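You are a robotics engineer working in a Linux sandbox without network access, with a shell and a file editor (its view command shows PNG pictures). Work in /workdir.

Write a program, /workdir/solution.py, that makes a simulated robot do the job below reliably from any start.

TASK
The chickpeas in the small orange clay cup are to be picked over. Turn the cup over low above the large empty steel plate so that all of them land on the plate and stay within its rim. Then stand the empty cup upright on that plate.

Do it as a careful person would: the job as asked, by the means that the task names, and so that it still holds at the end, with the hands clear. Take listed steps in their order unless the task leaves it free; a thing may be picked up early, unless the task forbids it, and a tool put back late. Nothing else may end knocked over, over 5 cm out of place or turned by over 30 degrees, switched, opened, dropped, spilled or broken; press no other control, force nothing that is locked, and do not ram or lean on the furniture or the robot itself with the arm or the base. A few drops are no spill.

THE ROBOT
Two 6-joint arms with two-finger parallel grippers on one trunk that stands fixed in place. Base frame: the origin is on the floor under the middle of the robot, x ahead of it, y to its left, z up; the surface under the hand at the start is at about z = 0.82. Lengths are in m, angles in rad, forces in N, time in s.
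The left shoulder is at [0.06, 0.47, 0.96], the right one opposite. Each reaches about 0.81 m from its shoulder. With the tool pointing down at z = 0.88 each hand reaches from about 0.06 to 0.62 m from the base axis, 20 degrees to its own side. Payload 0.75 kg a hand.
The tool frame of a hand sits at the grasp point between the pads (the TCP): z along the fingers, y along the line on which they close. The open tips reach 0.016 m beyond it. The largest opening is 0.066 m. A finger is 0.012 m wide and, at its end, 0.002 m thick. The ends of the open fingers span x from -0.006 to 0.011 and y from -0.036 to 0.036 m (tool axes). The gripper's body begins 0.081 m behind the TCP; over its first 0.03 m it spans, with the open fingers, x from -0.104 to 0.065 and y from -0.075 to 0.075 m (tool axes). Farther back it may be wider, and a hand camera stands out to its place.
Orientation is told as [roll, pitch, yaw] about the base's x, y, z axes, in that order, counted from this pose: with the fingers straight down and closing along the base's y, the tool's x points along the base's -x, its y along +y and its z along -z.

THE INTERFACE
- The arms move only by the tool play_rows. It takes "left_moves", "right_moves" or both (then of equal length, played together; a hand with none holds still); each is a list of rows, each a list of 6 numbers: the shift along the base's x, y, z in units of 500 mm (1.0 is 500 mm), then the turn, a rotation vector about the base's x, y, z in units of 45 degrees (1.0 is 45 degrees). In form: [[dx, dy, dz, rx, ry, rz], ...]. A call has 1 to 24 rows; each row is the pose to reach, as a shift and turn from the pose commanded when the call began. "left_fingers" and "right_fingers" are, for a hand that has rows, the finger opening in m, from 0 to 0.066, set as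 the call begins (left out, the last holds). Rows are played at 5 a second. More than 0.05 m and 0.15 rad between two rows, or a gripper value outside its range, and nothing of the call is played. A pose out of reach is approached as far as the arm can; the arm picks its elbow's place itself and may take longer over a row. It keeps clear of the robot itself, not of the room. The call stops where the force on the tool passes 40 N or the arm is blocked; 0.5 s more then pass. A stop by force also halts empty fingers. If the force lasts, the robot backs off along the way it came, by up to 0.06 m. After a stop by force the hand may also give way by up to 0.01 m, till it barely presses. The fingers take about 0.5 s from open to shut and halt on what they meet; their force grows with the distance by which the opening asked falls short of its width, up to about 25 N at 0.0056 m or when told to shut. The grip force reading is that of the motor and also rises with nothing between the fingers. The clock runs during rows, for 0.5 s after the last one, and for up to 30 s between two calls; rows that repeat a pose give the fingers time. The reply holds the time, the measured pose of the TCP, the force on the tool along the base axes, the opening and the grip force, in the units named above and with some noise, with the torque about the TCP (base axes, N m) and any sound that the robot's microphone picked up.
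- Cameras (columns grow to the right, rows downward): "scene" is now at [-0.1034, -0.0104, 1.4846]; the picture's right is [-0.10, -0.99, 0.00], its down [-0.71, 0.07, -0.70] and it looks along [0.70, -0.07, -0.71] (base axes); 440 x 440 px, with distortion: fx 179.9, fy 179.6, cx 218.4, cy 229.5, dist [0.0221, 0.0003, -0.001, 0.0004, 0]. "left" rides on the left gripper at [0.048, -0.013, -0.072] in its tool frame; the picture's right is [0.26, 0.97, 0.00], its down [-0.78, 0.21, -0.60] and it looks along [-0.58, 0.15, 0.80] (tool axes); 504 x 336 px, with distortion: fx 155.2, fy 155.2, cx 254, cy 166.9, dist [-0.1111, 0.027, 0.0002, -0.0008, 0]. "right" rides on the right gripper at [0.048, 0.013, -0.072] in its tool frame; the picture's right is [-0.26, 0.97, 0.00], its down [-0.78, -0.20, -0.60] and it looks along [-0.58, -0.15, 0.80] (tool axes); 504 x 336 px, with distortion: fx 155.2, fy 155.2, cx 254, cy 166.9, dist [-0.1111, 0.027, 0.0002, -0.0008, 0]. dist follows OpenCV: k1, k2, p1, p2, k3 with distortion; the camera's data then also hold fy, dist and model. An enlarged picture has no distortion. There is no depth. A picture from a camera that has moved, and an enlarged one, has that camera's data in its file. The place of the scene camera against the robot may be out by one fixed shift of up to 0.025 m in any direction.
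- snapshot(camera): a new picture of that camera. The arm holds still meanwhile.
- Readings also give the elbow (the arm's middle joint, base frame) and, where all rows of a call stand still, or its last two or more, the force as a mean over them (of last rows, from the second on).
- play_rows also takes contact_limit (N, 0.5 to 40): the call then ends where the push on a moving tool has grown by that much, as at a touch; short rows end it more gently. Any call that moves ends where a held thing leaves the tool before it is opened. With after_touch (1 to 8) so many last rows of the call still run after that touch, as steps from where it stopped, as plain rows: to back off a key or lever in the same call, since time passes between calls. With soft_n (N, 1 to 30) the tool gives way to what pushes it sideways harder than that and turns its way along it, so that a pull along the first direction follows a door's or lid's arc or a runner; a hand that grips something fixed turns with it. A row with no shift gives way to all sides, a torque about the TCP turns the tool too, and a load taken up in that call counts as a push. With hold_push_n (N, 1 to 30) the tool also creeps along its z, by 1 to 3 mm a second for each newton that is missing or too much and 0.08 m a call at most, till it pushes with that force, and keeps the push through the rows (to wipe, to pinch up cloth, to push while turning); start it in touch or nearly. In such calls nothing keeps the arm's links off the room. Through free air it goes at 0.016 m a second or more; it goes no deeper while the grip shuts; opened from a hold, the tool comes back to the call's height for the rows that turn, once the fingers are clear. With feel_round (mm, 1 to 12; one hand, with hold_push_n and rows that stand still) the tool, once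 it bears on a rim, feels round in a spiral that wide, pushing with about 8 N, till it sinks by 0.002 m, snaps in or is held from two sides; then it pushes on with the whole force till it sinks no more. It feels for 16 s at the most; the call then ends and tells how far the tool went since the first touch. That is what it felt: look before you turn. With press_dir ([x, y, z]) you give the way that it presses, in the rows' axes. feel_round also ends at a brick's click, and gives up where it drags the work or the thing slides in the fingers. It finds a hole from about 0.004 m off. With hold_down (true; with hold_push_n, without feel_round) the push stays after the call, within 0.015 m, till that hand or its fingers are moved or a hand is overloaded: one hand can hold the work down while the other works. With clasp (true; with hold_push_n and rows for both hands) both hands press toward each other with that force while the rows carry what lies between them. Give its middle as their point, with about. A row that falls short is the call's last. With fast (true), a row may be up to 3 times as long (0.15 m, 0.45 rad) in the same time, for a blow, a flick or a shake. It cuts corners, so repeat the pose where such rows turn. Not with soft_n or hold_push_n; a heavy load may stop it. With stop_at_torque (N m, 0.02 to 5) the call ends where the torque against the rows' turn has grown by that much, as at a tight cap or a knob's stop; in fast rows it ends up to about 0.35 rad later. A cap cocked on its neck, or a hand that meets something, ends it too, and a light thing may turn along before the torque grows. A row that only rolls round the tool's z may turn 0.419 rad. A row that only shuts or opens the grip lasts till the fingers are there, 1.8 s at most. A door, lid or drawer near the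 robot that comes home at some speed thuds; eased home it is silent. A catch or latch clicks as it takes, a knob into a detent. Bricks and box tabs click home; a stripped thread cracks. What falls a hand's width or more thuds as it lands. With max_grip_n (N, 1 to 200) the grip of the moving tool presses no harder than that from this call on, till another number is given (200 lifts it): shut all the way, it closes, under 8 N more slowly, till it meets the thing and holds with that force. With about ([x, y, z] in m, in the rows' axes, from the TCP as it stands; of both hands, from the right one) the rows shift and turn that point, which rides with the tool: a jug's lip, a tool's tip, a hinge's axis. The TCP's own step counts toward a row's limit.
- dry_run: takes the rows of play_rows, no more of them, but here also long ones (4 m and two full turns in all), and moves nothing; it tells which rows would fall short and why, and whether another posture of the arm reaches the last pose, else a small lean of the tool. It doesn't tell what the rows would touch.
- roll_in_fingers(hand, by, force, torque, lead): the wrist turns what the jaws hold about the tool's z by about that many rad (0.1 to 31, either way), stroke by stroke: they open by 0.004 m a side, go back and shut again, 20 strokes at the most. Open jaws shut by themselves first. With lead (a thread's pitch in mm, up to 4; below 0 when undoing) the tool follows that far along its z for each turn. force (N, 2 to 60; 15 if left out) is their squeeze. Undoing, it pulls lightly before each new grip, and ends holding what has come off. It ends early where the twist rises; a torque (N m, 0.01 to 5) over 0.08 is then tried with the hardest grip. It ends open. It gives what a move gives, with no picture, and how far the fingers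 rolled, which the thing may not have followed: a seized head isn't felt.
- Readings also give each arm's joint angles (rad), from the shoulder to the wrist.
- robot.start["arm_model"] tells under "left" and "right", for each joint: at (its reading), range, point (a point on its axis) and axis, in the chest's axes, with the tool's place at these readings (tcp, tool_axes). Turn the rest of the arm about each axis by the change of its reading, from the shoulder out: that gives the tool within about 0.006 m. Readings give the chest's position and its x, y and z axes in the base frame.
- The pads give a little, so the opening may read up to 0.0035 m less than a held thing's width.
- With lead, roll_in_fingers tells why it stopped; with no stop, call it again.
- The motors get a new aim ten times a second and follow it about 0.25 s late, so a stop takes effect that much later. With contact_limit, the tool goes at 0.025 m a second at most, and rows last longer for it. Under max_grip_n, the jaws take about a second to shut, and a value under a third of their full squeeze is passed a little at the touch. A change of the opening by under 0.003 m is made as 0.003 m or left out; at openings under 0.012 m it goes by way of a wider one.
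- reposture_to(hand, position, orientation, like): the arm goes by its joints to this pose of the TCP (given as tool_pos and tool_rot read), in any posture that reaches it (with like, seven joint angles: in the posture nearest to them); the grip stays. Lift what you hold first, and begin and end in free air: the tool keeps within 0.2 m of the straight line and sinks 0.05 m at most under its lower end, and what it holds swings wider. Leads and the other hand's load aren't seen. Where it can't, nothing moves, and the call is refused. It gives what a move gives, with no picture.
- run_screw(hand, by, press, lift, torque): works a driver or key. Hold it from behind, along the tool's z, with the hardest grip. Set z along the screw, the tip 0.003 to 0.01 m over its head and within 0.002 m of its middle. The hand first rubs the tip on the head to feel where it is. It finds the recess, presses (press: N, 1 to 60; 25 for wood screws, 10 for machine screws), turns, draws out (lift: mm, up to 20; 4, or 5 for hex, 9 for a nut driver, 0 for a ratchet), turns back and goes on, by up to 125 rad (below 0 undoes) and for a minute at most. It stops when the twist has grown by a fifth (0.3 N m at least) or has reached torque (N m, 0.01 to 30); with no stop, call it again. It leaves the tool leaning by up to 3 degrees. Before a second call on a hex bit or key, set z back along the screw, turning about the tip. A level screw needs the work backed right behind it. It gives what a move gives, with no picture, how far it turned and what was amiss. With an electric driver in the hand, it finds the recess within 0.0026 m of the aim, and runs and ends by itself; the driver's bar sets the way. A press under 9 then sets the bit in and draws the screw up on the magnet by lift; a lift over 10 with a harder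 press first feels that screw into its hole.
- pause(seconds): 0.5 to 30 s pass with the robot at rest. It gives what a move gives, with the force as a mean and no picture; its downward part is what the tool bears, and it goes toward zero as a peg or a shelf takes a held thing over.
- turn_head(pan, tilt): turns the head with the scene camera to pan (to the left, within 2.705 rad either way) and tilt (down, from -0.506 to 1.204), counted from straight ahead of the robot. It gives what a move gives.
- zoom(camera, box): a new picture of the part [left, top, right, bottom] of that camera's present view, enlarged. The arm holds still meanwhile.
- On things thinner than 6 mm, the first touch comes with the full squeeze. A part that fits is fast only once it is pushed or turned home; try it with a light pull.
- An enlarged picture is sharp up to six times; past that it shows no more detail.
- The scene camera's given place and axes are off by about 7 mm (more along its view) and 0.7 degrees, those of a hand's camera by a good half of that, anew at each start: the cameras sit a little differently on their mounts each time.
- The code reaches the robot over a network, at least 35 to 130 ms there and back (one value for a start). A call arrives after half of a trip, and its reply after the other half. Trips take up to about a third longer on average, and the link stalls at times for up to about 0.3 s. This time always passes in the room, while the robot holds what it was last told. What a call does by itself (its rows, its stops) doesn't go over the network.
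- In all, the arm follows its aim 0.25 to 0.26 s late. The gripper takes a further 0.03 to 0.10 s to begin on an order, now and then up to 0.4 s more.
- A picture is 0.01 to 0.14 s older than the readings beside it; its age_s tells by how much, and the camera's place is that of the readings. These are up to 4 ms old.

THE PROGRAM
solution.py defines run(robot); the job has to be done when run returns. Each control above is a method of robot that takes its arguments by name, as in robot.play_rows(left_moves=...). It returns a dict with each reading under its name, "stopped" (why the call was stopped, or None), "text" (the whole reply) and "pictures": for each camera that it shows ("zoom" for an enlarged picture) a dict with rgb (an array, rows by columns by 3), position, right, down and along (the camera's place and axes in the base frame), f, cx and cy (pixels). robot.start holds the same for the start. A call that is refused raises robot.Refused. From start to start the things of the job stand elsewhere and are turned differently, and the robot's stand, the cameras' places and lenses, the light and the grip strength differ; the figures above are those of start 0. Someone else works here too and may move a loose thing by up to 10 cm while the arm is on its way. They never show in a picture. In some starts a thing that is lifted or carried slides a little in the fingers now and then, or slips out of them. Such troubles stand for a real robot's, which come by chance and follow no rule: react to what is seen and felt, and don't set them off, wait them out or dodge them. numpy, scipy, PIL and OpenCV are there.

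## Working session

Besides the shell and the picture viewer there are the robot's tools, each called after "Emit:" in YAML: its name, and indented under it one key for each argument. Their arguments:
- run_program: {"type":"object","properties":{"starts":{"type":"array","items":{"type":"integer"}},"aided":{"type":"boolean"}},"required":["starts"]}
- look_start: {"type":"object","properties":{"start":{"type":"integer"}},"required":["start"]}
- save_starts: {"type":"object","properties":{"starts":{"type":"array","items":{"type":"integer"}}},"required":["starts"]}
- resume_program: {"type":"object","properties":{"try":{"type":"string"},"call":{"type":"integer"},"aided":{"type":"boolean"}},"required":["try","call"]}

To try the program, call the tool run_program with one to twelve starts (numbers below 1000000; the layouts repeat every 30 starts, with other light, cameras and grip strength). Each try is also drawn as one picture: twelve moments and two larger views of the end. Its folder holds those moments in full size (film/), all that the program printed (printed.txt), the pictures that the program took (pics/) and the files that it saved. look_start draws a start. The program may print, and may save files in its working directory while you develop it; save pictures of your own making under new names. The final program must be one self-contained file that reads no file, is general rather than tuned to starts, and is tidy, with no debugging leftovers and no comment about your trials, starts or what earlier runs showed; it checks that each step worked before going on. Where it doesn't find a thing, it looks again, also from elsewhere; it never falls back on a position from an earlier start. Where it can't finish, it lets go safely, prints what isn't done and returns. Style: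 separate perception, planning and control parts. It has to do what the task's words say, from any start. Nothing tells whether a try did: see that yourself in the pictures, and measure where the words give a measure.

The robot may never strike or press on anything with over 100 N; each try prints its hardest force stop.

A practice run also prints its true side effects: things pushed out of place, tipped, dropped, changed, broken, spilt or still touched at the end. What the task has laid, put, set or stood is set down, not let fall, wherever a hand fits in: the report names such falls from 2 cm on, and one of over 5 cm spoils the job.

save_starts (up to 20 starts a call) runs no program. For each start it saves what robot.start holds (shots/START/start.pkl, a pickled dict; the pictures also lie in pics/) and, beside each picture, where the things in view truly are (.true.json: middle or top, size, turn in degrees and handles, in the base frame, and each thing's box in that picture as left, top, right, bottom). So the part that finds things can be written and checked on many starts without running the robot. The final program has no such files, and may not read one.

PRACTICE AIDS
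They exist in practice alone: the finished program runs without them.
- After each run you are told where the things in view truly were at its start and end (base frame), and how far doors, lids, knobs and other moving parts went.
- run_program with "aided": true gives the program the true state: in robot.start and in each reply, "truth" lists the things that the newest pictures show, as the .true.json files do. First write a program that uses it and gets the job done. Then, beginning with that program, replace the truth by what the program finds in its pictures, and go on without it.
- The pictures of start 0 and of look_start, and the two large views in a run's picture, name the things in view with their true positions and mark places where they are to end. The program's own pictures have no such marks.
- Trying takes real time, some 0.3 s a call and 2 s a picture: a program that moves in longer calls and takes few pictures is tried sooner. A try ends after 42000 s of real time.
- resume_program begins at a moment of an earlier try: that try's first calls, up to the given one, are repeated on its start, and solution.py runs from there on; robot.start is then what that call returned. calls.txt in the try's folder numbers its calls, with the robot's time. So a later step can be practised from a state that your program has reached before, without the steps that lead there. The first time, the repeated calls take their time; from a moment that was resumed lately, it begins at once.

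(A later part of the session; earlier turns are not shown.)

```bash
cd /workdir && ls -la . src dev && cat src/a_head.py
```

```text
.:
total 48
drwxr-xr-x  9 agent agent 4096 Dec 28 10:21 .
drwxr-xr-x 22 root  root  4096 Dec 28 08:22 ..
drwxr-xr-x  2 agent agent 4096 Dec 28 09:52 __pycache__
drwxr-xr-x  3 agent agent 4096 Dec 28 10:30 dev
drwxr-xr-x  2 agent agent 4096 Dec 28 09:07 pics
drwxr-xr-x 43 agent agent 4096 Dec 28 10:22 runs
drwxr-xr-x 22 agent agent 4096 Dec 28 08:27 shots
-rw-r--r--  1 agent agent 3551 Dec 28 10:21 solution.py
drwxr-xr-x  2 agent agent 4096 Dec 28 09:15 src
drwxr-xr-x  3 agent agent 4096 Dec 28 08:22 start0
-rw-r--r--  1 agent agent  596 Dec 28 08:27 summ.py

dev:
total 336
drwxr-xr-x 3 agent agent   4096 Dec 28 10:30 .
drwxr-xr-x 9 agent agent   4096 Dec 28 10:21 ..
-rw-r--r-- 1 agent agent   2777 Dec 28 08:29 base.py
-rwxr-xr-x 1 agent agent    138 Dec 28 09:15 build.sh
-rw-r--r-- 1 agent agent   1092 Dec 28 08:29 e1.py
-rw-r--r-- 1 agent agent   1673 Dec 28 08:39 e2.py
-rw-r--r-- 1 agent agent   1164 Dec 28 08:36 e3.py
-rw-r--r-- 1 agent agent   1589 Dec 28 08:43 e4.py
-rw-r--r-- 1 agent agent   1892 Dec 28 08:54 e5.py
-rw-r--r-- 1 agent agent    270 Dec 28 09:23 ed.py
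-rw-r--r-- 1 agent agent   1351 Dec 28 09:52 exp_lift.py
-rw-r--r-- 1 agent agent    943 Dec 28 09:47 exp_slip.py
-rw-r--r-- 1 agent agent   3661 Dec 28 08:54 jb.py
-rw-r--r-- 1 agent agent   1551 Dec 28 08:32 kin.py
-rw-r--r-- 1 agent agent   1688 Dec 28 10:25 lagfit.py
-rw-r--r-- 1 agent agent   1389 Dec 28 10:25 lagfit2.py
-rw-r--r-- 1 agent agent 144608 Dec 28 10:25 lagrows.npy
-rw-r--r-- 1 agent agent   1151 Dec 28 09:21 lk.py
-rw-r--r-- 1 agent agent    768 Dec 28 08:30 mont.py
-rw-r--r-- 1 agent agent   1329 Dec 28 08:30 prof.py
-rw-r--r-- 1 agent agent    448 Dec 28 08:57 show.py
-rw-r--r-- 1 agent agent  55387 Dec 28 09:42 sol_009.py
drwxr-xr-x 2 agent agent   4096 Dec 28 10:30 src_v1
-rw-r--r-- 1 agent agent   4803 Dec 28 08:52 t.py
-rw-r--r-- 1 agent agent   1171 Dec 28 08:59 t1.py
-rw-r--r-- 1 agent agent   1080 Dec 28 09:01 t2.py
-rw-r--r-- 1 agent agent   1942 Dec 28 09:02 t3.py
-rw-r--r-- 1 agent agent   2691 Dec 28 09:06 t4.py
-rw-r--r-- 1 agent agent   1561 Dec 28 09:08 t5.py
-rw-r--r-- 1 agent agent   2439 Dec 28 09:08 t6.py
-rw-r--r-- 1 agent agent    926 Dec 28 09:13 t7.py
-rw-r--r-- 1 agent agent   1484 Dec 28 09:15 t8.py
-rw-r--r-- 1 agent agent   2053 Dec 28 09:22 t9.py
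-rw-r--r-- 1 agent agent   3760 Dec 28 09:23 tail.py
-rw-r--r-- 1 agent agent    780 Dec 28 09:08 tp.py

src:
total 72
drwxr-xr-x 2 agent agent  4096 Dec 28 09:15 .
drwxr-xr-x 9 agent agent  4096 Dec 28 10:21 ..
-rw-r--r-- 1 agent agent  6583 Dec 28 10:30 a_head.py
-rw-r--r-- 1 agent agent 11102 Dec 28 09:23 b_view.py
-rw-r--r-- 1 agent agent 10614 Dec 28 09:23 c_hand.py
-rw-r--r-- 1 agent agent 11467 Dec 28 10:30 d_plan.py
-rw-r--r-- 1 agent agent  5401 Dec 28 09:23 e_control.py
-rw-r--r-- 1 agent agent  8998 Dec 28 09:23 f_job.py
"""Turn a cup of chickpeas over above a steel plate, then stand it on that plate.

The parts, in order: geometry, perception, planning, control and the job itself.
Lengths are in m and angles in rad.  A pose is a pair (position, rotation matrix).
"""
import copy
from dataclasses import dataclass

import cv2
import numpy as np
from scipy import ndimage
from scipy.optimize import least_squares
from scipy.spatial.transform import Rotation

UP = np.array([0.0, 0.0, 1.0])
COUNTER_Z = 0.82

CUP_PROFILE = ((0.0, 0.0178), (0.0304, 0.0299), (0.071, 0.0337))  # (height, radius)
CUP_HEIGHT, CUP_RADIUS = CUP_PROFILE[-1]
PLATE_RADIUS = 0.1275
PLATE_FLOOR_RADIUS = 0.114
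PLATE_FLOOR_Z = COUNTER_Z + 0.004
PLATE_RIM_Z = COUNTER_Z + 0.026
PEA_SIZE = 0.009

OPEN = 0.066
TOOL_DOWN = np.diag([-1.0, 1.0, -1.0])  # the tool's axes at roll, pitch, yaw = 0


class Setback(Exception):
    """A step did not work out; the job goes on from a fresh look."""


# ---------------------------------------------------------------------- geometry

def turn(vector):
    return Rotation.from_rotvec(vector).as_matrix()


def turn_between(first, second):
    """The rotation vector, in outer axes, that takes one orientation to another."""
    return Rotation.from_matrix(second @ first.T).as_rotvec()


def about_y(angle):
    c, s = np.cos(angle), np.sin(angle)
    return np.array([[c, 0.0, s], [0.0, 1.0, 0.0], [-s, 0.0, c]])


def about_z(angle):
    c, s = np.cos(angle), np.sin(angle)
    return np.array([[c, -s, 0.0], [s, c, 0.0], [0.0, 0.0, 1.0]])


def tool_axes(heading, pitch, roll=0.0):
    """Fingers along a heading, pitched down from level; at no roll the camera is below."""
    return about_z(heading) @ about_y(np.pi / 2 + pitch) @ about_z(roll)


def level(heading):
    return np.array([np.cos(heading), np.sin(heading), 0.0])


def bearing(vector):
    return np.arctan2(vector[1], vector[0])


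def at_height(point, z):
    return np.array([point[0], point[1], z])


def apart(first, second):
    """The distance between points as seen from above."""
    return np.linalg.norm(np.asarray(first)[..., :2] - np.asarray(second)[..., :2], axis=-1)


def circle(radius, z, count=32):
    angles = np.linspace(0, 2 * np.pi, count, endpoint=False)
    return np.c_[radius * np.cos(angles), radius * np.sin(angles), np.full(count, z)]


def lattice(*axes):
    return np.stack(np.meshgrid(*axes, indexing="ij"), -1).reshape(-1, len(axes))


def span(half, step):
    return np.arange(-round(half / step), round(half / step) + 1) * step


def placed(pose, points):
    return pose[0] + points @ pose[1].T


def compose(outer, inner):
    return outer[0] + outer[1] @ inner[0], outer[1] @ inner[1]


def inverse(pose):
    return -pose[1].T @ pose[0], pose[1].T


def shifted(pose, shift):
    return pose[0] + shift, pose[1]


def tilt_of(axes):
    return np.arccos(np.clip(axes[2, 2], -1, 1))


def straight(first, second, step, angle_step):
    """Poses along the straight way from one pose (left out) to another."""
    shift, rotation = second[0] - first[0], turn_between(first[1], second[1])
    count = max(1, int(np.ceil(max(np.linalg.norm(shift) / step,
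                                   np.linalg.norm(rotation) / angle_step))))
    return [(first[0] + shift * k, turn(rotation * k) @ first[1])
            for k in np.arange(1, count + 1) / count]


def through(poses, step, angle_step):
    """Poses along straight ways from the first pose (left out) through the others."""
    return [pose for first, second in zip(poses, poses[1:])
            for pose in straight(first, second, step, angle_step)]


class Kinematics:
    """One arm: yaw, shoulder, elbow and a spherical wrist (roll, bend, roll)."""

    MOVING = [0, 1, 3, 4, 5, 6]

    def __init__(self, start, side):
        model = start["arm_model"][side]
        points, axes = np.array(model["point"]), np.array(model["axis"])
        upper = points[3] - points[1]
        self.shoulder = points[1] + start["chest position"]
        self.upper_arm = np.linalg.norm(upper)
        self.forearm = np.linalg.norm(points[5] - points[3])
        self.hand = np.linalg.norm(model["tcp"] - points[5])
        self.crook = np.arctan2(upper @ np.cross(axes[1], UP), upper[2]) - model["at"][1]
        sense = np.sign(axes[0, 2])
        self.sense = np.array([sense, 1, 1, sense, 1, sense])
        self.limits = np.array(model["range"])[self.MOVING]

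    def from_reading(self, reading):
        return np.array(reading)[self.MOVING] * self.sense

    def to_reading(self, joints):
        return np.insert(joints * self.sense, 2, 0.0).tolist()

    def pose(self, joints):
        yaw = about_z(joints[0])
        upper = yaw @ about_y(joints[1] + self.crook)
        fore = yaw @ about_y(joints[1] + joints[2])
        axes = fore @ about_z(joints[3]) @ about_y(joints[4]) @ about_z(joints[5])
        return (self.shoulder + upper[:, 2] * self.upper_arm + fore[:, 2] * self.forearm
                + axes[:, 2] * self.hand), axes

    def levers(self, joints):
        """For each joint, the lever that the arm's weight has on it."""
        def height(angles):
            return (self.upper_arm * np.cos(angles[1] + self.crook)
                    + 0.55 * self.forearm * np.cos(angles[1] + angles[2])
                    + 0.27 * self.hand * self.pose(angles)[1][2, 2])

        return (height(joints) - np.array([height(joints + 1e-4 * e) for e in np.eye(6)])) / 1e-4

    def stretch(self, pose):
        """The wrist's distance from the shoulder as a share of the most it can be."""
        wrist = pose[0] - pose[1][:, 2] * self.hand
        return np.linalg.norm(wrist - self.shoulder) / (self.upper_arm + self.forearm)

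    def joints(self, pose):
        """The elbow-up solution with the wrist bent forward, or None."""
        if not 0.2 < self.stretch(pose) < 0.996:
            return None
        wrist = pose[0] - pose[1][:, 2] * self.hand - self.shoulder
        a, b, d = self.upper_arm, self.forearm, np.linalg.norm(wrist)
        yaw, slant = bearing(wrist), np.arccos(wrist[2] / d)
        shoulder = slant - np.arccos((a * a + d * d - b * b) / (2 * a * d)) - self.crook
        fore = slant + np.arccos((b * b + d * d - a * a) / (2 * b * d))
        rest = (about_z(yaw) @ about_y(fore)).T @ pose[1]
        joints = np.array([yaw, shoulder, fore - shoulder, bearing(rest[:, 2]), tilt_of(rest),
                           np.arctan2(rest[2, 1], -rest[2, 0])])
        inside = (joints > self.limits[:, 0] + 0.04) & (joints < self.limits[:, 1] - 0.04)
        return joints if inside.all() else None
```

```bash
cd /workdir && cat src/b_view.py
```

```text
# -------------------------------------------------------------------- perception

class View:
    """A picture and its camera."""

    def __init__(self, picture):
        self.rgb = picture["rgb"].astype(np.float32)
        self.pose = (np.array(picture["position"], float),
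                     np.c_[picture["right"], picture["down"], picture["along"]].astype(float))
        self.focal = np.array([picture["f"], picture.get("fy", picture["f"])], float)
        self.centre = np.array([picture["cx"], picture["cy"]], float)
        self.radial = picture["dist"][:2] if picture.get("dist") is not None else (0.0, 0.0)
        self.size = np.array(self.rgb.shape[1::-1])

    def seen_from(self, pose):
        view = copy.copy(self)
        view.pose = pose
        return view

    def project(self, points):
        local = (points - self.pose[0]) @ self.pose[1]
        plane = local[..., :2] / np.maximum(local[..., 2:], 1e-3)
        square = np.minimum((plane ** 2).sum(-1, keepdims=True), 4.0)
        plane = plane * (1 + self.radial[0] * square + self.radial[1] * square ** 2)
        return self.centre + self.focal * plane

    def pixels_per_m(self, point):
        return self.focal[0] / max((point - self.pose[0]) @ self.pose[1][:, 2], 0.03)

    def holds(self, pixels):
        return ((pixels > 1) & (pixels < self.size - 2)).all(-1)

    def box_round(self, points):
        """The part of the picture that holds the points, or None if they are outside it."""
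        pixels = self.project(points)
        low = np.clip(pixels.min(0), 0, self.size).astype(int)
        high = np.clip(pixels.max(0) + 1, 0, self.size).astype(int)
        return [*low.tolist(), *high.tolist()] if (high - low).min() >= 12 else None

    def brightness(self):
        return self.rgb.mean(-1)

    def redness(self):
        """About 0.2 on the clay, lit or shaded, and about 0 on anything grey."""
        rgb = blurred(self.rgb, 0.8)
        return (rgb[..., 0] - rgb[..., 1]) / (rgb.sum(-1) + 60)


def blurred(image, sigma):
    return cv2.GaussianBlur(image, (0, 0), sigma)


def sample(image, pixels):
    return ndimage.map_coordinates(image, [pixels[..., 1], pixels[..., 0]], order=1,
                                   mode="nearest")


def normals_of(tangents):
    normals = np.c_[tangents[:, 1], -tangents[:, 0]]
    return normals / (np.linalg.norm(normals, axis=1, keepdims=True) + 1e-9)


def convex_outline(view, pose, corners, count=72):
    """Points of a convex body, in its own axes, spread evenly along its silhouette,
    and the silhouette's outward normals in the picture."""
    pixels = view.project(placed(pose, corners))
    hull = cv2.convexHull(pixels.astype(np.float32), returnPoints=False)[:, 0]
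    hull = np.r_[hull, hull[0]]
    sides = np.diff(pixels[hull], axis=0)
    run = np.r_[0, np.cumsum(np.linalg.norm(sides, axis=1))]
    where = (np.arange(count) + 0.5) / count * run[-1]
    side = np.clip(np.searchsorted(run, where) - 1, 0, len(sides) - 1)
    share = ((where - run[side]) / (np.diff(run)[side] + 1e-9))[:, None]
    points = corners[hull[side]] * (1 - share) + corners[hull[side + 1]] * share
    return points, normals_of(sides[side])


@dataclass
class Edges:
    """Model points with the edges that were found for them in a picture."""
    points: np.ndarray
    normals: np.ndarray
    pixels: np.ndarray

    def misfit(self, view, pose):
        """How far each point lies from its edge, in m at the point's distance."""
        points = placed(pose, self.points)
        off = ((view.project(points) - self.pixels) * self.normals).sum(1)
        return off / view.pixels_per_m(points.mean(0))

    def only(self, keep):
        return Edges(self.points[keep], self.normals[keep], self.pixels[keep])


def find_edges(view, image, pose, outline, reach, least):
    """Along each normal of an outline, the steepest fall of the image within reach."""
    points, normals = outline
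    pixels = view.project(placed(pose, points))
    reach = max(2.5, reach * view.pixels_per_m(placed(pose, points).mean(0)))
    steps = span(reach + 1.5, 0.5)
    profile = sample(image, pixels[:, None] + steps[:, None] * normals[:, None])
    fall, steps = profile[:, :-6] - profile[:, 6:], steps[3:-3]
    rows = np.arange(len(points))
    best = np.clip((fall * (1 - 0.4 * (steps / reach) ** 2)).argmax(1), 1, len(steps) - 2)
    before, peak, after = (fall[rows, best + k] for k in (-1, 0, 1))
    fine = np.clip((after - before) / (2 * np.maximum(2 * peak - before - after, 1e-9)), -1, 1)
    found = pixels + (steps[best] + 0.5 * fine)[:, None] * normals
    return Edges(points, normals, found).only((peak > least) & view.holds(found))


@dataclass
class Fit:
    pose: tuple
    edges: Edges
    support: float  # the share of the outline that lies on edges


def fit_outline(view, image, outline_at, pose, leeway, reaches, least, grain=0.0004):
    """Shift and turn a model until its outline lies on the edges of an image.
    The leeway is how far it may be expected to go: along x, y, z and about x, y, z."""
    def moved(change):
        change = change * leeway
        return pose[0] + change[:3], pose[1] @ turn(change[3:])

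    leeway, change = np.array(leeway), np.zeros(6)
    grain = max(grain, 0.5 / view.pixels_per_m(pose[0]))
    for reach in reaches:
        outline = outline_at(view, moved(change))
        edges = find_edges(view, image, moved(change), outline, reach, least)
        if len(edges.points) < 8:
            return Fit(moved(change), edges, 0.0)
        scale = max(grain, reach / 5)

        def residuals(trial):
            off = edges.misfit(view, moved(trial)) / scale
            return np.r_[np.sign(off) * np.sqrt(np.log1p(off ** 2)), trial]

        change = least_squares(residuals, change, max_nfev=25).x
    edges = edges.only(np.abs(edges.misfit(view, moved(change))) < 2.5 * grain)
    return Fit(moved(change), edges, len(edges.points) / len(outline[0]))


CUP_CORNERS = np.concatenate([circle(radius, z, 48) for z, radius in CUP_PROFILE])
CUP_MIDDLE = UP * CUP_HEIGHT * 0.55


def cup_outline(view, pose):
    return convex_outline(view, pose, CUP_CORNERS)


def cup_likeness(view, redness, feet, axes):
    """For each place of the foot: how much redder it is inside the outline than outside."""
    middle = np.median(feet, axis=0)
    spokes = (cup_outline(view, (middle, axes))[0][::2] - CUP_MIDDLE) @ axes.T
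    swing = bearing((feet - view.pose[0]).T) - bearing(middle - view.pose[0])
    spokes = np.einsum("nij,kj->nki", turn(np.outer(swing, UP)), spokes)
    centres = (feet + axes @ CUP_MIDDLE)[:, None]
    inner, outer = (view.project(centres + k * spokes) for k in (0.82, 1.2))
    contrast = np.clip(sample(redness, inner) - sample(redness, outer), -0.05, 0.12)
    return (contrast * view.holds(inner)).mean(1)


def find_cup(view, feet, leeway, axes):
    """The cup's fit near the likeliest of the given places of its foot, or None."""
    feet = feet[view.holds(view.project(feet + axes @ CUP_MIDDLE))]
    if not len(feet):
        return None
    redness = view.redness()
    likeness = cup_likeness(view, redness, feet, axes)
    if likeness.max() < 0.04:
        return None
    fit = fit_outline(view, redness, cup_outline, (feet[likeness.argmax()], axes), leeway,
                      (0.008, 0.005, 0.003, 0.0015), least=0.012)
    return fit if fit.support > 0.5 else None


PLATE_RIM = circle(PLATE_RADIUS, 0.0, 96)


def plate_outline(view, pose):
    return convex_outline(view, pose, PLATE_RIM, 120)


def rim_likeness(view, shade, centres):
    """For each centre: how well the picture shows a brighter disc with the rim's edge."""
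    rim = PLATE_RIM[::2]
    inner, outer = (view.project(centres[:, None] + k * rim) for k in (0.965, 1.035))
    contrast = np.clip(sample(shade, inner) - sample(shade, outer), -0.1, 0.25)
    return (contrast * view.holds(outer)).mean(1)


def find_plate(view, centres, leeway):
    """The fit of the large plate's rim near the likeliest of the centres, or None."""
    shade = np.log(blurred(view.brightness(), 0.7) + 20)
    wall = 0.009 * view.pixels_per_m(np.median(centres, axis=0))
    filled = cv2.morphologyEx(shade, cv2.MORPH_CLOSE, disc(wall))  # hides the dark inner wall
    likeness = rim_likeness(view, filled, centres)
    if likeness.max() < 0.06:
        return None
    pose = (centres[likeness.argmax()], np.eye(3))
    for image, reaches in ((filled, (0.008, 0.005)), (shade, (0.003, 0.002))):
        fit = fit_outline(view, image, plate_outline, pose, leeway, reaches, 0.06, grain=0.0006)
        pose = fit.pose
    return fit if fit.support > 0.35 else None


def find_peas(view, plate):
    """Points on the plate that are covered by something warmer in colour than the steel."""
    points = lattice(span(PLATE_RADIUS, 0.002), span(PLATE_RADIUS, 0.002), [0.0])
    points = points[apart(points, np.zeros(2)) < PLATE_FLOOR_RADIUS]
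    points = points + at_height(plate, PLATE_FLOOR_Z + PEA_SIZE / 2)
    rgb = blurred(view.rgb, 0.001 * view.pixels_per_m(plate))
    warmth = sample((rgb[..., 0] - rgb[..., 2]) / (rgb.sum(-1) + 60), view.project(points))
    return points[warmth > np.median(warmth) + 0.06]


class Clutter:
    """Where a picture shows something other than the bare, speckled counter."""

    def __init__(self, view, middle, known):
        self.view, self.scale = view, view.pixels_per_m(middle)
        shade = np.log(view.brightness() + 15)
        mm = self.scale / 1000
        grain = np.abs(blurred(shade, mm) - blurred(shade, 3 * mm))
        grain = blurred(ndimage.median_filter(grain, int(11 * mm) | 1), 2 * mm)
        usual = np.median(grain[(grain > 0.016) & (grain < 0.06)])
        bare = ((grain > 0.55 * usual) & (grain < 2 * usual)).astype(np.uint8)
        bare = cv2.morphologyEx(bare, cv2.MORPH_OPEN, disc(7 * mm))
        bare = cv2.morphologyEx(bare, cv2.MORPH_CLOSE, disc(3 * mm))
        labels, _ = ndimage.label(bare)
        bare = bare.astype(bool) & (np.bincount(labels.ravel())[labels] > (60 * mm) ** 2)
        self.bare = bare
        before_counter = ~np.logical_or.accumulate(bare[::-1], axis=0)[::-1] & bare.any(0)
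        explained = np.zeros(bare.shape, np.uint8)
        for corners in known:
            hull = cv2.convexHull(view.project(corners).astype(np.int32))
            cv2.fillConvexPoly(explained, hull, 1)
        free = bare | before_counter | cv2.dilate(explained, disc(11 * mm))
        free = cv2.morphologyEx(free, cv2.MORPH_CLOSE, disc(8 * mm)).astype(bool)
        self.room = (ndimage.distance_transform_edt(free)
                     - ndimage.distance_transform_edt(~free)) / self.scale

    def clearance(self, points):
        """How far each point appears from the nearest unknown thing."""
        return sample(self.room, self.view.project(points))

    def is_bare(self, points):
        pixels = self.view.project(points)
        return (self.view.holds(pixels) & sample(self.bare, pixels)).all()


def disc(radius):
    size = 2 * int(round(radius)) + 1
    return cv2.getStructuringElement(cv2.MORPH_ELLIPSE, (size, size))
```

```bash
cd /workdir && cat src/c_hand.py
```

```text
FINGER_EDGES = np.array([  # an open finger's silhouette from the hand camera, in tool axes
    [[0.018, 0.0526, -0.031], [0.008, 0.036, 0.015]],
    [[0.008, 0.033, 0.015], [-0.001, 0.033, 0.015]],
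    [[-0.001, 0.033, 0.015], [-0.0167, 0.037, -0.031]]])


def finger_outline(view, pose):
    points, normals = [], []
    for side in (1, -1):
        for (first, last), count in zip(FINGER_EDGES * [1, side, 1], (14, 5, 14)):
            along = np.linspace(first, last, count + 2)
            pixels = view.project(placed(pose, along))
            points.append(along[1:-1])
            normals.append(-side * normals_of(pixels[2:] - pixels[:-2]))
    return np.concatenate(points), np.concatenate(normals)


def find_mount(views, nominal):
    """The camera's true pose on the tool, from the open fingers in pictures with
    different backgrounds, or None."""
    view = views[0].seen_from(nominal)
    shade = np.mean([np.log(blurred(each.brightness(), 0.6) + 15) for each in views], axis=0)
    points, normals = finger_outline(view, (np.zeros(3), np.eye(3)))
    shifts = lattice(*[span(0.0135, 0.0015)] * 3)
    pixels = view.project(points + shifts[:, None])
    contrast = sample(shade, pixels + 2.5 * normals) - sample(shade, pixels - 2.5 * normals)
    best = shifts[np.clip(contrast, -0.2, 0.5).mean(1).argmax()]
    fit = fit_outline(view, -shade, finger_outline, (best, np.eye(3)), [0.004] * 3 + [0.005] * 3,
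                      (0.003, 0.002, 0.001), least=0.08)
    return compose(inverse(fit.pose), nominal) if fit.support > 0.6 else None


@dataclass
class Sighting:
    """An upright thing of known height as a hand camera saw it."""
    view: View
    joints: np.ndarray
    fit: Fit
    place: tuple  # roughly where it stands; the same for all sightings until it is moved


def fit_joint_offsets(kinematics, mount, sightings):
    """The offsets of the joint readings that make the sightings agree, and the worst
    misfit that is left."""
    doubt = np.radians([0.3, 1.0, 1.0, 2.0, 2.0, 1.5])
    places = sorted({each.place for each in sightings})

    def misfits(trial):
        for each in sightings:
            camera = compose(kinematics.pose(each.joints + trial[:6] * doubt), mount)
            shift = trial[6:].reshape(-1, 2)[places.index(each.place)] * 0.01
            yield each.fit.edges.misfit(each.view.seen_from(camera),
                                        (each.place + at_height(shift, 0.0), np.eye(3)))

    best = least_squares(lambda trial: np.r_[np.concatenate([*misfits(trial)]) / 0.003, trial[:6]],
                         np.zeros(6 + 2 * len(places))).x
    return best[:6] * doubt, max(np.sqrt(np.mean(each ** 2)) for each in misfits(best))


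class SceneCamera:
    """The head's camera.  Its shift brings what it sees into the frame of a hand."""

    GAZES = ((0.0, 0.88), (0.0, 1.05), (0.45, 0.8), (-0.45, 0.8))  # (pan, tilt)

    def __init__(self, robot):
        self.robot = robot
        self.whole = None
        self.shift = np.zeros(3)

    def aim(self, pan, tilt):
        self.robot.turn_head(pan=pan, tilt=tilt)
        self.whole = View(self.robot.snapshot(camera="scene")["pictures"]["scene"])

    def close_up(self, middle, radius, height):
        points = middle + np.r_[circle(radius, 0.0), circle(radius, height)]
        box = self.whole.box_round(points - self.shift)
        if box is None:
            raise Setback("the place to look at is outside the head's view")
        view = View(self.robot.zoom(camera="scene", box=box)["pictures"]["zoom"])
        return view.seen_from(shifted(view.pose, self.shift))

    def survey(self):
        """The middle of the plate's rim and the cup's foot, wherever they are."""
        for gaze in self.GAZES:
            self.aim(*gaze)
            view = self.close_up(np.array([0.48, 0.48 * np.sin(gaze[0]), COUNTER_Z]), 0.46, 0.0)
            places = lattice(np.arange(0.2, 0.76, 0.007), span(0.62, 0.007), [0.0])
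            plate = find_plate(view, places + UP * PLATE_RIM_Z, (0.02, 0.02, 0.02, 0, 0, 0))
            plate = plate and self.plate_near(plate.pose[0], 0.02, height_doubt=0.03)
            if plate is None:
                continue
            rise = UP * (PLATE_RIM_Z - plate[2])
            self.shift += rise
            cup = find_cup(view.seen_from(shifted(view.pose, rise)), places + UP * COUNTER_Z,
                           (0.02, 0.02, 0.003, 0.02, 0.02, 0), np.eye(3))
            cup = cup and self.cup_near(cup.pose[0])
            if cup is not None:
                return plate + rise, cup
        raise Setback("the large plate and an upright cup are not both to be seen")

    def plate_near(self, guess, doubt, height_doubt=0.0):
        view = self.close_up(guess, PLATE_RADIUS + doubt + 0.01, 0.0)
        centres = guess + lattice(span(doubt, 0.005), span(doubt, 0.005), span(height_doubt, 0.015))
        fit = find_plate(view, centres, (0.02, 0.02, height_doubt, 0, 0, 0))
        return fit and fit.pose[0]

    def cup_near(self, guess):
        view = self.close_up(guess, 0.11, CUP_HEIGHT)
        fit = find_cup(view, guess + lattice(span(0.03, 0.005), span(0.03, 0.005), [0.0]),
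                       (0.02, 0.02, 0.003, 0.02, 0.02, 0), np.eye(3))
        return fit and fit.pose[0]

    def plate_now(self, last):
        """The plate where it was last seen or, if it has been moved, round about."""
        rough = self.plate_near(last, 0.13)
        plate = None if rough is None else self.plate_near(rough, 0.02)
        if plate is None:
            raise Setback("the plate is not to be seen")
        return plate

    def peas_on(self, plate):
        return find_peas(self.close_up(plate, PLATE_RADIUS + 0.01, 0.0), plate)

    def clutter_round(self, middle, cup, plate):
        return Clutter(self.close_up(at_height(middle, COUNTER_Z), 0.22, 0.0), middle,
                       [cup + CUP_CORNERS, plate + PLATE_RIM, plate + PLATE_RIM - UP * 0.015])


class HandCamera:
    """An arm's camera.  It finds its own mount, and the arm's offsets from what it sees."""

    def __init__(self, robot, arm):
        self.robot, self.arm = robot, arm
        self.whole = View(robot.start["pictures"][arm.side])
        self.nominal = self.mount = compose(inverse(arm.pose), self.whole.pose)
        self.finger_views = [self.whole]
        self.sightings = []

    @property
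    def pose(self):
        return compose(self.arm.pose, self.mount)

    def picture(self):
        view = View(self.robot.snapshot(camera=self.arm.side)["pictures"][self.arm.side])
        return view.seen_from(self.pose)

    def close_up(self, points):
        box = self.whole.seen_from(self.pose).box_round(points)
        if box is None:
            return self.picture()
        view = View(self.robot.zoom(camera=self.arm.side, box=box)["pictures"]["zoom"])
        return view.seen_from(self.pose)

    def check_mount(self):
        """Look at the open fingers once more; tells whether they are found."""
        self.finger_views.append(self.picture())
        mount = find_mount(self.finger_views, self.nominal)
        self.mount = mount or self.mount
        return mount is not None

    def calibrate(self, view, fit, height):
        """Learn from a thing that is known to stand upright at a height."""
        own = tuple(at_height(fit.pose[0], height))
        earlier = [each.place for each in self.sightings[-1:] if apart(each.place, own) < 0.04]
        for place in earlier + [own]:
            sighting = Sighting(view, self.arm.joints, fit, place)
            offsets, misfit = fit_joint_offsets(self.arm.kinematics, self.mount,
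                                                self.sightings + [sighting])
            if misfit < (0.003 if place is own else 0.0015):
                self.sightings.append(sighting)
                self.arm.offsets = offsets
                break
        return sighting

    def pose_in(self, sighting):
        """The pose of a sighted thing by all that has been learnt since."""
        tool = self.arm.kinematics.pose(sighting.joints + self.arm.offsets)
        seen = compose(inverse(sighting.view.pose), sighting.fit.pose)
        return compose(compose(tool, self.mount), seen)

    def sight_plate(self, guess):
        view = self.close_up(guess + circle(PLATE_RADIUS + 0.06, 0.0))
        centres = guess + lattice(span(0.06, 0.005), span(0.06, 0.005), span(0.02, 0.01))
        fit = find_plate(view, centres, (0.02, 0.02, 0.02, 0.04, 0.04, 0))
        if fit is None:
            raise Setback("the hand camera does not see the plate")
        return self.calibrate(view, fit, PLATE_RIM_Z)

    def cup(self, guess, doubt, axes=np.eye(3), tilt_doubt=0.05):
        """A close-up and the cup's fit in it, or None for the fit."""
        radius = CUP_RADIUS + doubt + 0.006
        view = self.close_up(placed((guess, axes), np.r_[circle(radius, -0.015),
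                                                         circle(radius, CUP_HEIGHT + 0.015)]))
        step = min(doubt / 4, 0.007)
        feet = guess + lattice(span(doubt, step), span(doubt, step), span(0.016, 0.008))
        return view, find_cup(view, feet, (0.02, 0.02, 0.02, tilt_doubt, tilt_doubt, 0), axes)

    def standing_cup(self, guess, doubt, ground=None):
        """The foot of the cup near the guess or, if it has been moved, round about.
        With the height of its ground given, the sighting also serves to calibrate."""
        view, fit = self.cup(guess, doubt)
        if fit is None:
            view, fit = self.cup(guess, 0.13)
            if fit is not None:
                view, fit = self.cup(fit.pose[0], 0.02)
        if fit is None:
            raise Setback("the hand camera does not see the cup")
        pose = fit.pose if ground is None else self.pose_in(self.calibrate(view, fit, ground))
        return placed(pose, CUP_MIDDLE) - CUP_MIDDLE

    def sees_peas_in_cup(self, guess):
        """Looking down into the cup: is there anything paler than clay on its bottom?"""
        view, fit = self.cup(guess, 0.04, tilt_doubt=0.02)
        if fit is None:
            raise Setback("the hand camera does not see the cup")
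        self.close_up(placed(fit.pose, circle(CUP_RADIUS, CUP_HEIGHT)))
        return False

    def held_cup(self, grip):
        """The cup's pose in the tool's axes, given what it was last."""
        foot, axes = compose(self.arm.pose, grip)
        fit = self.cup(foot, 0.012, axes, tilt_doubt=0.2)[1]
        if fit is None:
            raise Setback("the cup is not to be seen between the fingers")
        return compose(inverse(self.arm.pose), fit.pose)
```

```bash
cd /workdir && cat src/d_plan.py
```

```text
# ---------------------------------------------------------------------- planning

# The grasp is low and deep: the cup widens upward, so it wedges itself if it slides.
GRASP_PITCH = np.radians(40)
GRASP_HEIGHT = 0.027  # of the TCP over the cup's foot
GRASP_DEPTH = 0.017  # of the TCP beyond the cup's axis
STAND_OFFS = (0.07, 0.042, 0.02)
CARRY_Z = PLATE_RIM_Z + 0.018  # of the cup's foot
POUR_GAP = 0.02  # between the cup and the plate's floor
POUR_BEYOND = 0.035  # of the TCP beyond the plate's middle; the peas land well behind it
RELAY_COST = 1.2  # of standing the cup on the counter for the other arm
HEADINGS = np.arange(-1.9, 1.91, 0.1)

HAND = np.array([(x, side * y, z) for side in (1, -1) for x, y, z in (
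    (0.010, 0.036, 0.016),  # fingertips
    (0.018, 0.053, -0.030), (0.020, 0.075, -0.055),  # backs of the fingers
    (0.056, 0.025, -0.068), (0.065, 0.025, -0.081),  # camera
    (0.030, 0.075, -0.081), (0.030, 0.075, -0.111), (-0.030, 0.075, -0.081),  # rail
    (-0.102, 0.021, -0.096), (-0.111, 0.021, -0.117))])  # bracket on the back
LOWER_HAND = HAND[HAND[:, 0] > 0]

# (distance short of a thing, rise, pitch)
PLATE_VIEWS = [(back, 0.19, 1.55 - 2 * back) for back in np.arange(0.09, 0.37, 0.03)]
CUP_VIEWS = [(back, 0.185, 1.6 - 3 * back) for back in (0.13, 0.16, 0.19, 0.22, 0.25)]


def heading_of(pose):
    return bearing(pose[1][:, 2])


def grasp_pose(foot, heading, stand_off=0.0):
    return (foot + level(heading) * (GRASP_DEPTH - stand_off)
            + UP * (GRASP_HEIGHT + 0.15 * stand_off), tool_axes(heading, GRASP_PITCH))


USUAL_GRIP = inverse(grasp_pose(np.zeros(3), 0.0))  # the cup's pose in the tool's axes


def has_slid(grip):
    """Whether the cup sits too far from where it was gripped to be turned over safely."""
    shift = placed(grip, CUP_MIDDLE) - placed(USUAL_GRIP, CUP_MIDDLE)
    return np.linalg.norm(shift) > 0.011 or tilt_of(USUAL_GRIP[1].T @ grip[1]) > np.radians(14)


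def holding_pose(grip, foot, heading):
    """The tool's pose with which the held cup is upright with its foot at a place."""
    axis = grip[1][:, 2]
    axes = tool_axes(heading, np.arctan2(-axis[2], -axis[0]))
    return foot - axes @ grip[0], axes


def approach_poses(foot, heading):
    """A place with a good view of the cup, and the first stand-off below it."""
    return [shifted(grasp_pose(foot, heading, 0.09), UP * 0.08),
            grasp_pose(foot, heading, STAND_OFFS[0])]


def leaving_poses(pose):
    """Draw the open fingers back from round the cup, then up."""
    behind = -level(heading_of(pose))
    return [shifted(pose, behind * 0.045 + UP * 0.01), shifted(pose, behind * 0.07 + UP * 0.09)]


def turning_poses(grip, spot, heading, sense):
    """Roll the cup over, then level the hand to turn it further; all as low as is safe."""
    upright = np.arcsin(-holding_pose(grip, spot, heading)[1][2, 2])
    steps = [(roll, np.interp(roll, [0, np.pi], [upright, 0.63]))
             for roll in np.linspace(0, np.pi, 13)]
    steps += [(np.pi, pitch) for pitch in np.linspace(0.63, 0.03, 6)[1:]]
    poses = []
    for roll, pitch in steps:
        axes = tool_axes(heading, pitch, sense * roll)
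        cup_below = -(placed(grip, CUP_CORNERS) @ axes[2]).min()
        hand_below = -(HAND @ axes[2]).min()
        cup_clears = np.interp(roll, [0, np.pi / 2], [CARRY_Z, PLATE_FLOOR_Z + POUR_GAP])
        height = max(cup_clears + cup_below, PLATE_RIM_Z + 0.016 + hand_below)
        poses.append((at_height(spot, height), axes))
    return poses


def strain(kinematics, poses):
    """How near a path comes to the arm's limits: 0 well inside, infinite beyond.
    Near full stretch the joints' friction alone would read as a force that stops the arm."""
    stretch = max(kinematics.stretch(pose) for pose in poses)
    if stretch > 0.95:
        return np.inf
    path = []
    for pose in poses:
        joints = kinematics.joints(pose)
        if joints is None or joints[4] < 0.3 or (path and np.abs(joints - path[-1]).max() > 1.6):
            return np.inf
        path.append(joints)
    bend = min(joints[4] for joints in path)
    return max(0.0, 0.55 - bend) / 0.25 + max(0.0, stretch - 0.89) / 0.035


def way_strain(kinematics, first, last):
    """The strain on the straight way to a pose; none if its beginning is not yet known."""
    return strain(kinematics, straight(first, last, 0.05, 0.25)) if first else 0.0


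def hand_points(poses):
    return np.concatenate([placed(pose, LOWER_HAND) for pose in poses])


def rim_crowding(poses, plate):
    """How near the hand comes to the plate's rim: 0 well clear, over 3 touching."""
    points = hand_points(poses)
    beside = np.maximum(np.abs(apart(points, plate) - (PLATE_RADIUS - 0.004)) - 0.012, 0.0)
    above = points[:, 2] - PLATE_RIM_Z
    gap = np.where(beside > 0, np.hypot(beside, np.maximum(above, 0.0)), above)
    return 3 * max(0.0, 1 - gap.min() / 0.015) ** 2


def crowding(poses, clutter):
    """How near the hand comes to other things."""
    clearance = clutter.clearance(hand_points(poses))
    return (np.maximum(0.0, 1 - clearance / 0.03) ** 2).sum() / len(poses)


def cheapest(options):
    """Of (cost, ...) tuples the cheapest with a finite cost, or None."""
    return min((each for each in options if each and np.isfinite(each[0])),
               key=lambda each: each[0], default=None)


def plan_view(kinematics, thing, choices):
    """The first of the views of a thing that is in easy reach, or None."""
    heading = bearing(thing - kinematics.shoulder)
    poses = ((thing - level(heading) * back + UP * rise, tool_axes(heading, pitch))
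             for back, rise, pitch in choices)
    return next((pose for pose in poses if strain(kinematics, [pose]) < 0.6), None)


def plan_grasp(kinematics, foot, plate, clutter, onward=None, headings=HEADINGS):
    """(cost, heading) of the best grasp, from which the arm can go on to a pose, or None."""
    def cost(heading):
        low = [grasp_pose(foot, heading, back) for back in (*STAND_OFFS, 0.0)]
        total = strain(kinematics, approach_poses(foot, heading) + low)
        if np.isinf(total):
            return total
        total += crowding(low, clutter) + rim_crowding(low, plate)
        if onward is None:
            return total + 0.2 * abs(heading)
        lifted = grasp_pose(at_height(foot, CARRY_Z), heading)
        return (total + 0.5 * way_strain(kinematics, lifted, onward)
                + 0.2 * abs(heading - heading_of(onward)))

    return cheapest((cost(heading), heading) for heading in headings)


def plan_pour(kinematics, plate, grip, coming_from=None):
    """(cost, poses) of the best way to turn the cup over above the plate, or None."""
    best = None
    sense = np.sign(kinematics.shoulder[1])
    for offset in sorted(lattice([0.0, -0.01, -0.02], span(0.02, 0.01)), key=np.linalg.norm):
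        off_middle = (np.linalg.norm(offset) / 0.02) ** 2
        if best and best[0] <= off_middle:
            break
        shape = turning_poses(grip, offset + [POUR_BEYOND, 0.0], 0.0, sense)
        for heading in HEADINGS[np.abs(HEADINGS) < 1.0]:
            poses = [compose((at_height(plate, 0.0), about_z(heading)), pose) for pose in shape]
            cost = off_middle + 0.3 * abs(heading) + strain(kinematics, poses)
            if np.isfinite(cost):
                cost += 0.5 * way_strain(kinematics, coming_from, poses[0])
            best = cheapest([best, (cost, poses)])
    return best


def plan_aside(kinematics, plate, clutter, grip, coming_from):
    """(cost, pose) for holding the cup where the head sees all of the plate, or None."""
    side = np.sign(kinematics.shoulder[1])
    options = []
    for direction, heading in lattice(np.radians([90, 105, 120]), span(0.8, 0.2)):
        foot = at_height(plate, CARRY_Z) + level(side * direction) * (PLATE_RADIUS + 0.07)
        pose = holding_pose(grip, foot, heading)
        hiding = 2 * max(0.0, side * heading) + (direction - np.pi / 2)
        options.append((way_strain(kinematics, coming_from, pose) + crowding([pose], clutter)
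                        + hiding + 0.3 * abs(heading), pose))
    return cheapest(options)


def setting_cost(kinematics, grip, foot, heading, plate, coming_from):
    """The cost of standing the held cup at a place and leaving it there, and the low poses."""
    above = holding_pose(grip, at_height(foot, CARRY_Z), heading)
    down = holding_pose(grip, foot, heading)
    back, up = leaving_poses(down)
    low = [down, *straight(down, back, 0.025, 1.0)]
    cost = strain(kinematics, [above, *low, up])
    if np.isfinite(cost):
        cost += rim_crowding(low, plate) + 0.5 * way_strain(kinematics, coming_from, above)
        cost += 0.3 * abs(heading - (heading_of(coming_from) if coming_from else 0.0))
    return cost, low


def plan_stand(kinematics, plate, peas, grip, coming_from):
    """(cost, foot, heading) for standing the cup on a free part of the plate, or None."""
    feet = at_height(plate, PLATE_FLOOR_Z) + lattice(span(0.08, 0.01), span(0.08, 0.01), [0.0])
    feet = feet[apart(feet, plate) < 0.081]
    room = apart(feet[:, None], peas).min(1, initial=1.0) - CUP_PROFILE[0][1]
    costs = 4 * np.maximum(0.0, 1 - room / 0.03) ** 2 + (apart(feet, plate) / 0.07) ** 2
    best = None
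    for index in np.argsort(costs):
        if best and best[0] <= costs[index] + 0.5:
            break
        for heading in span(1.2, 0.2):
            cost, _ = setting_cost(kinematics, grip, feet[index], heading, plate, coming_from)
            best = cheapest([best, (cost + costs[index], feet[index], heading)])
    return best


def plan_rest(giver, grip, coming_from, taker, onward, home, plate, clutter):
    """(cost, foot, heading) for standing the cup where it came from, or else on bare counter,
    such that an arm can take it from there and go on to a pose; or None."""
    feet = at_height(home, COUNTER_Z) + lattice(span(0.3, 0.03), span(0.36, 0.03), [0.0])
    feet = feet[apart(feet, plate) > PLATE_RADIUS + 0.065]
    ring = np.r_[circle(0.025, 0.0, 8), circle(0.05, 0.0, 16)]
    feet = list(feet[clutter.is_bare(feet[:, None] + ring).all(1)])
    if abs(apart(home, plate) - (PLATE_RADIUS + 0.005)) > 0.045:
        feet.append(home)
    best = None
    for foot in sorted(feet, key=lambda foot: apart(foot, home)):
        if best and best[0] <= 3 * apart(foot, home) + 0.5:
            break
        taking = plan_grasp(taker, foot, plate, clutter, onward, span(1.2, 0.2))
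        for heading in span(1.6, 0.2) if taking else ():
            cost, low = setting_cost(giver, grip, foot, heading, plate, coming_from)
            cost += taking[0] + crowding(low, clutter) + 3 * apart(foot, home)
            best = cheapest([best, (cost, foot, heading)])
    return best


def plan_look_inside(kinematics, foot, coming_from):
    """(cost, poses) that roll the hand camera to right above the standing cup, or None."""
    sense = np.sign(kinematics.shoulder[1])
    options = []
    for heading in span(1.2, 0.2):
        short = foot + UP * (CUP_HEIGHT + 0.07) - level(heading) * 0.04
        poses = [(short, tool_axes(heading, 0.7, sense * roll)) for roll in np.linspace(0, np.pi, 5)]
        poses.append((short + level(heading) * 0.062 - UP * 0.02, poses[-1][1]))
        options.append((strain(kinematics, poses) + way_strain(kinematics, coming_from, poses[0])
                        + 0.3 * abs(heading - heading_of(coming_from)), poses))
    return cheapest(options)
```

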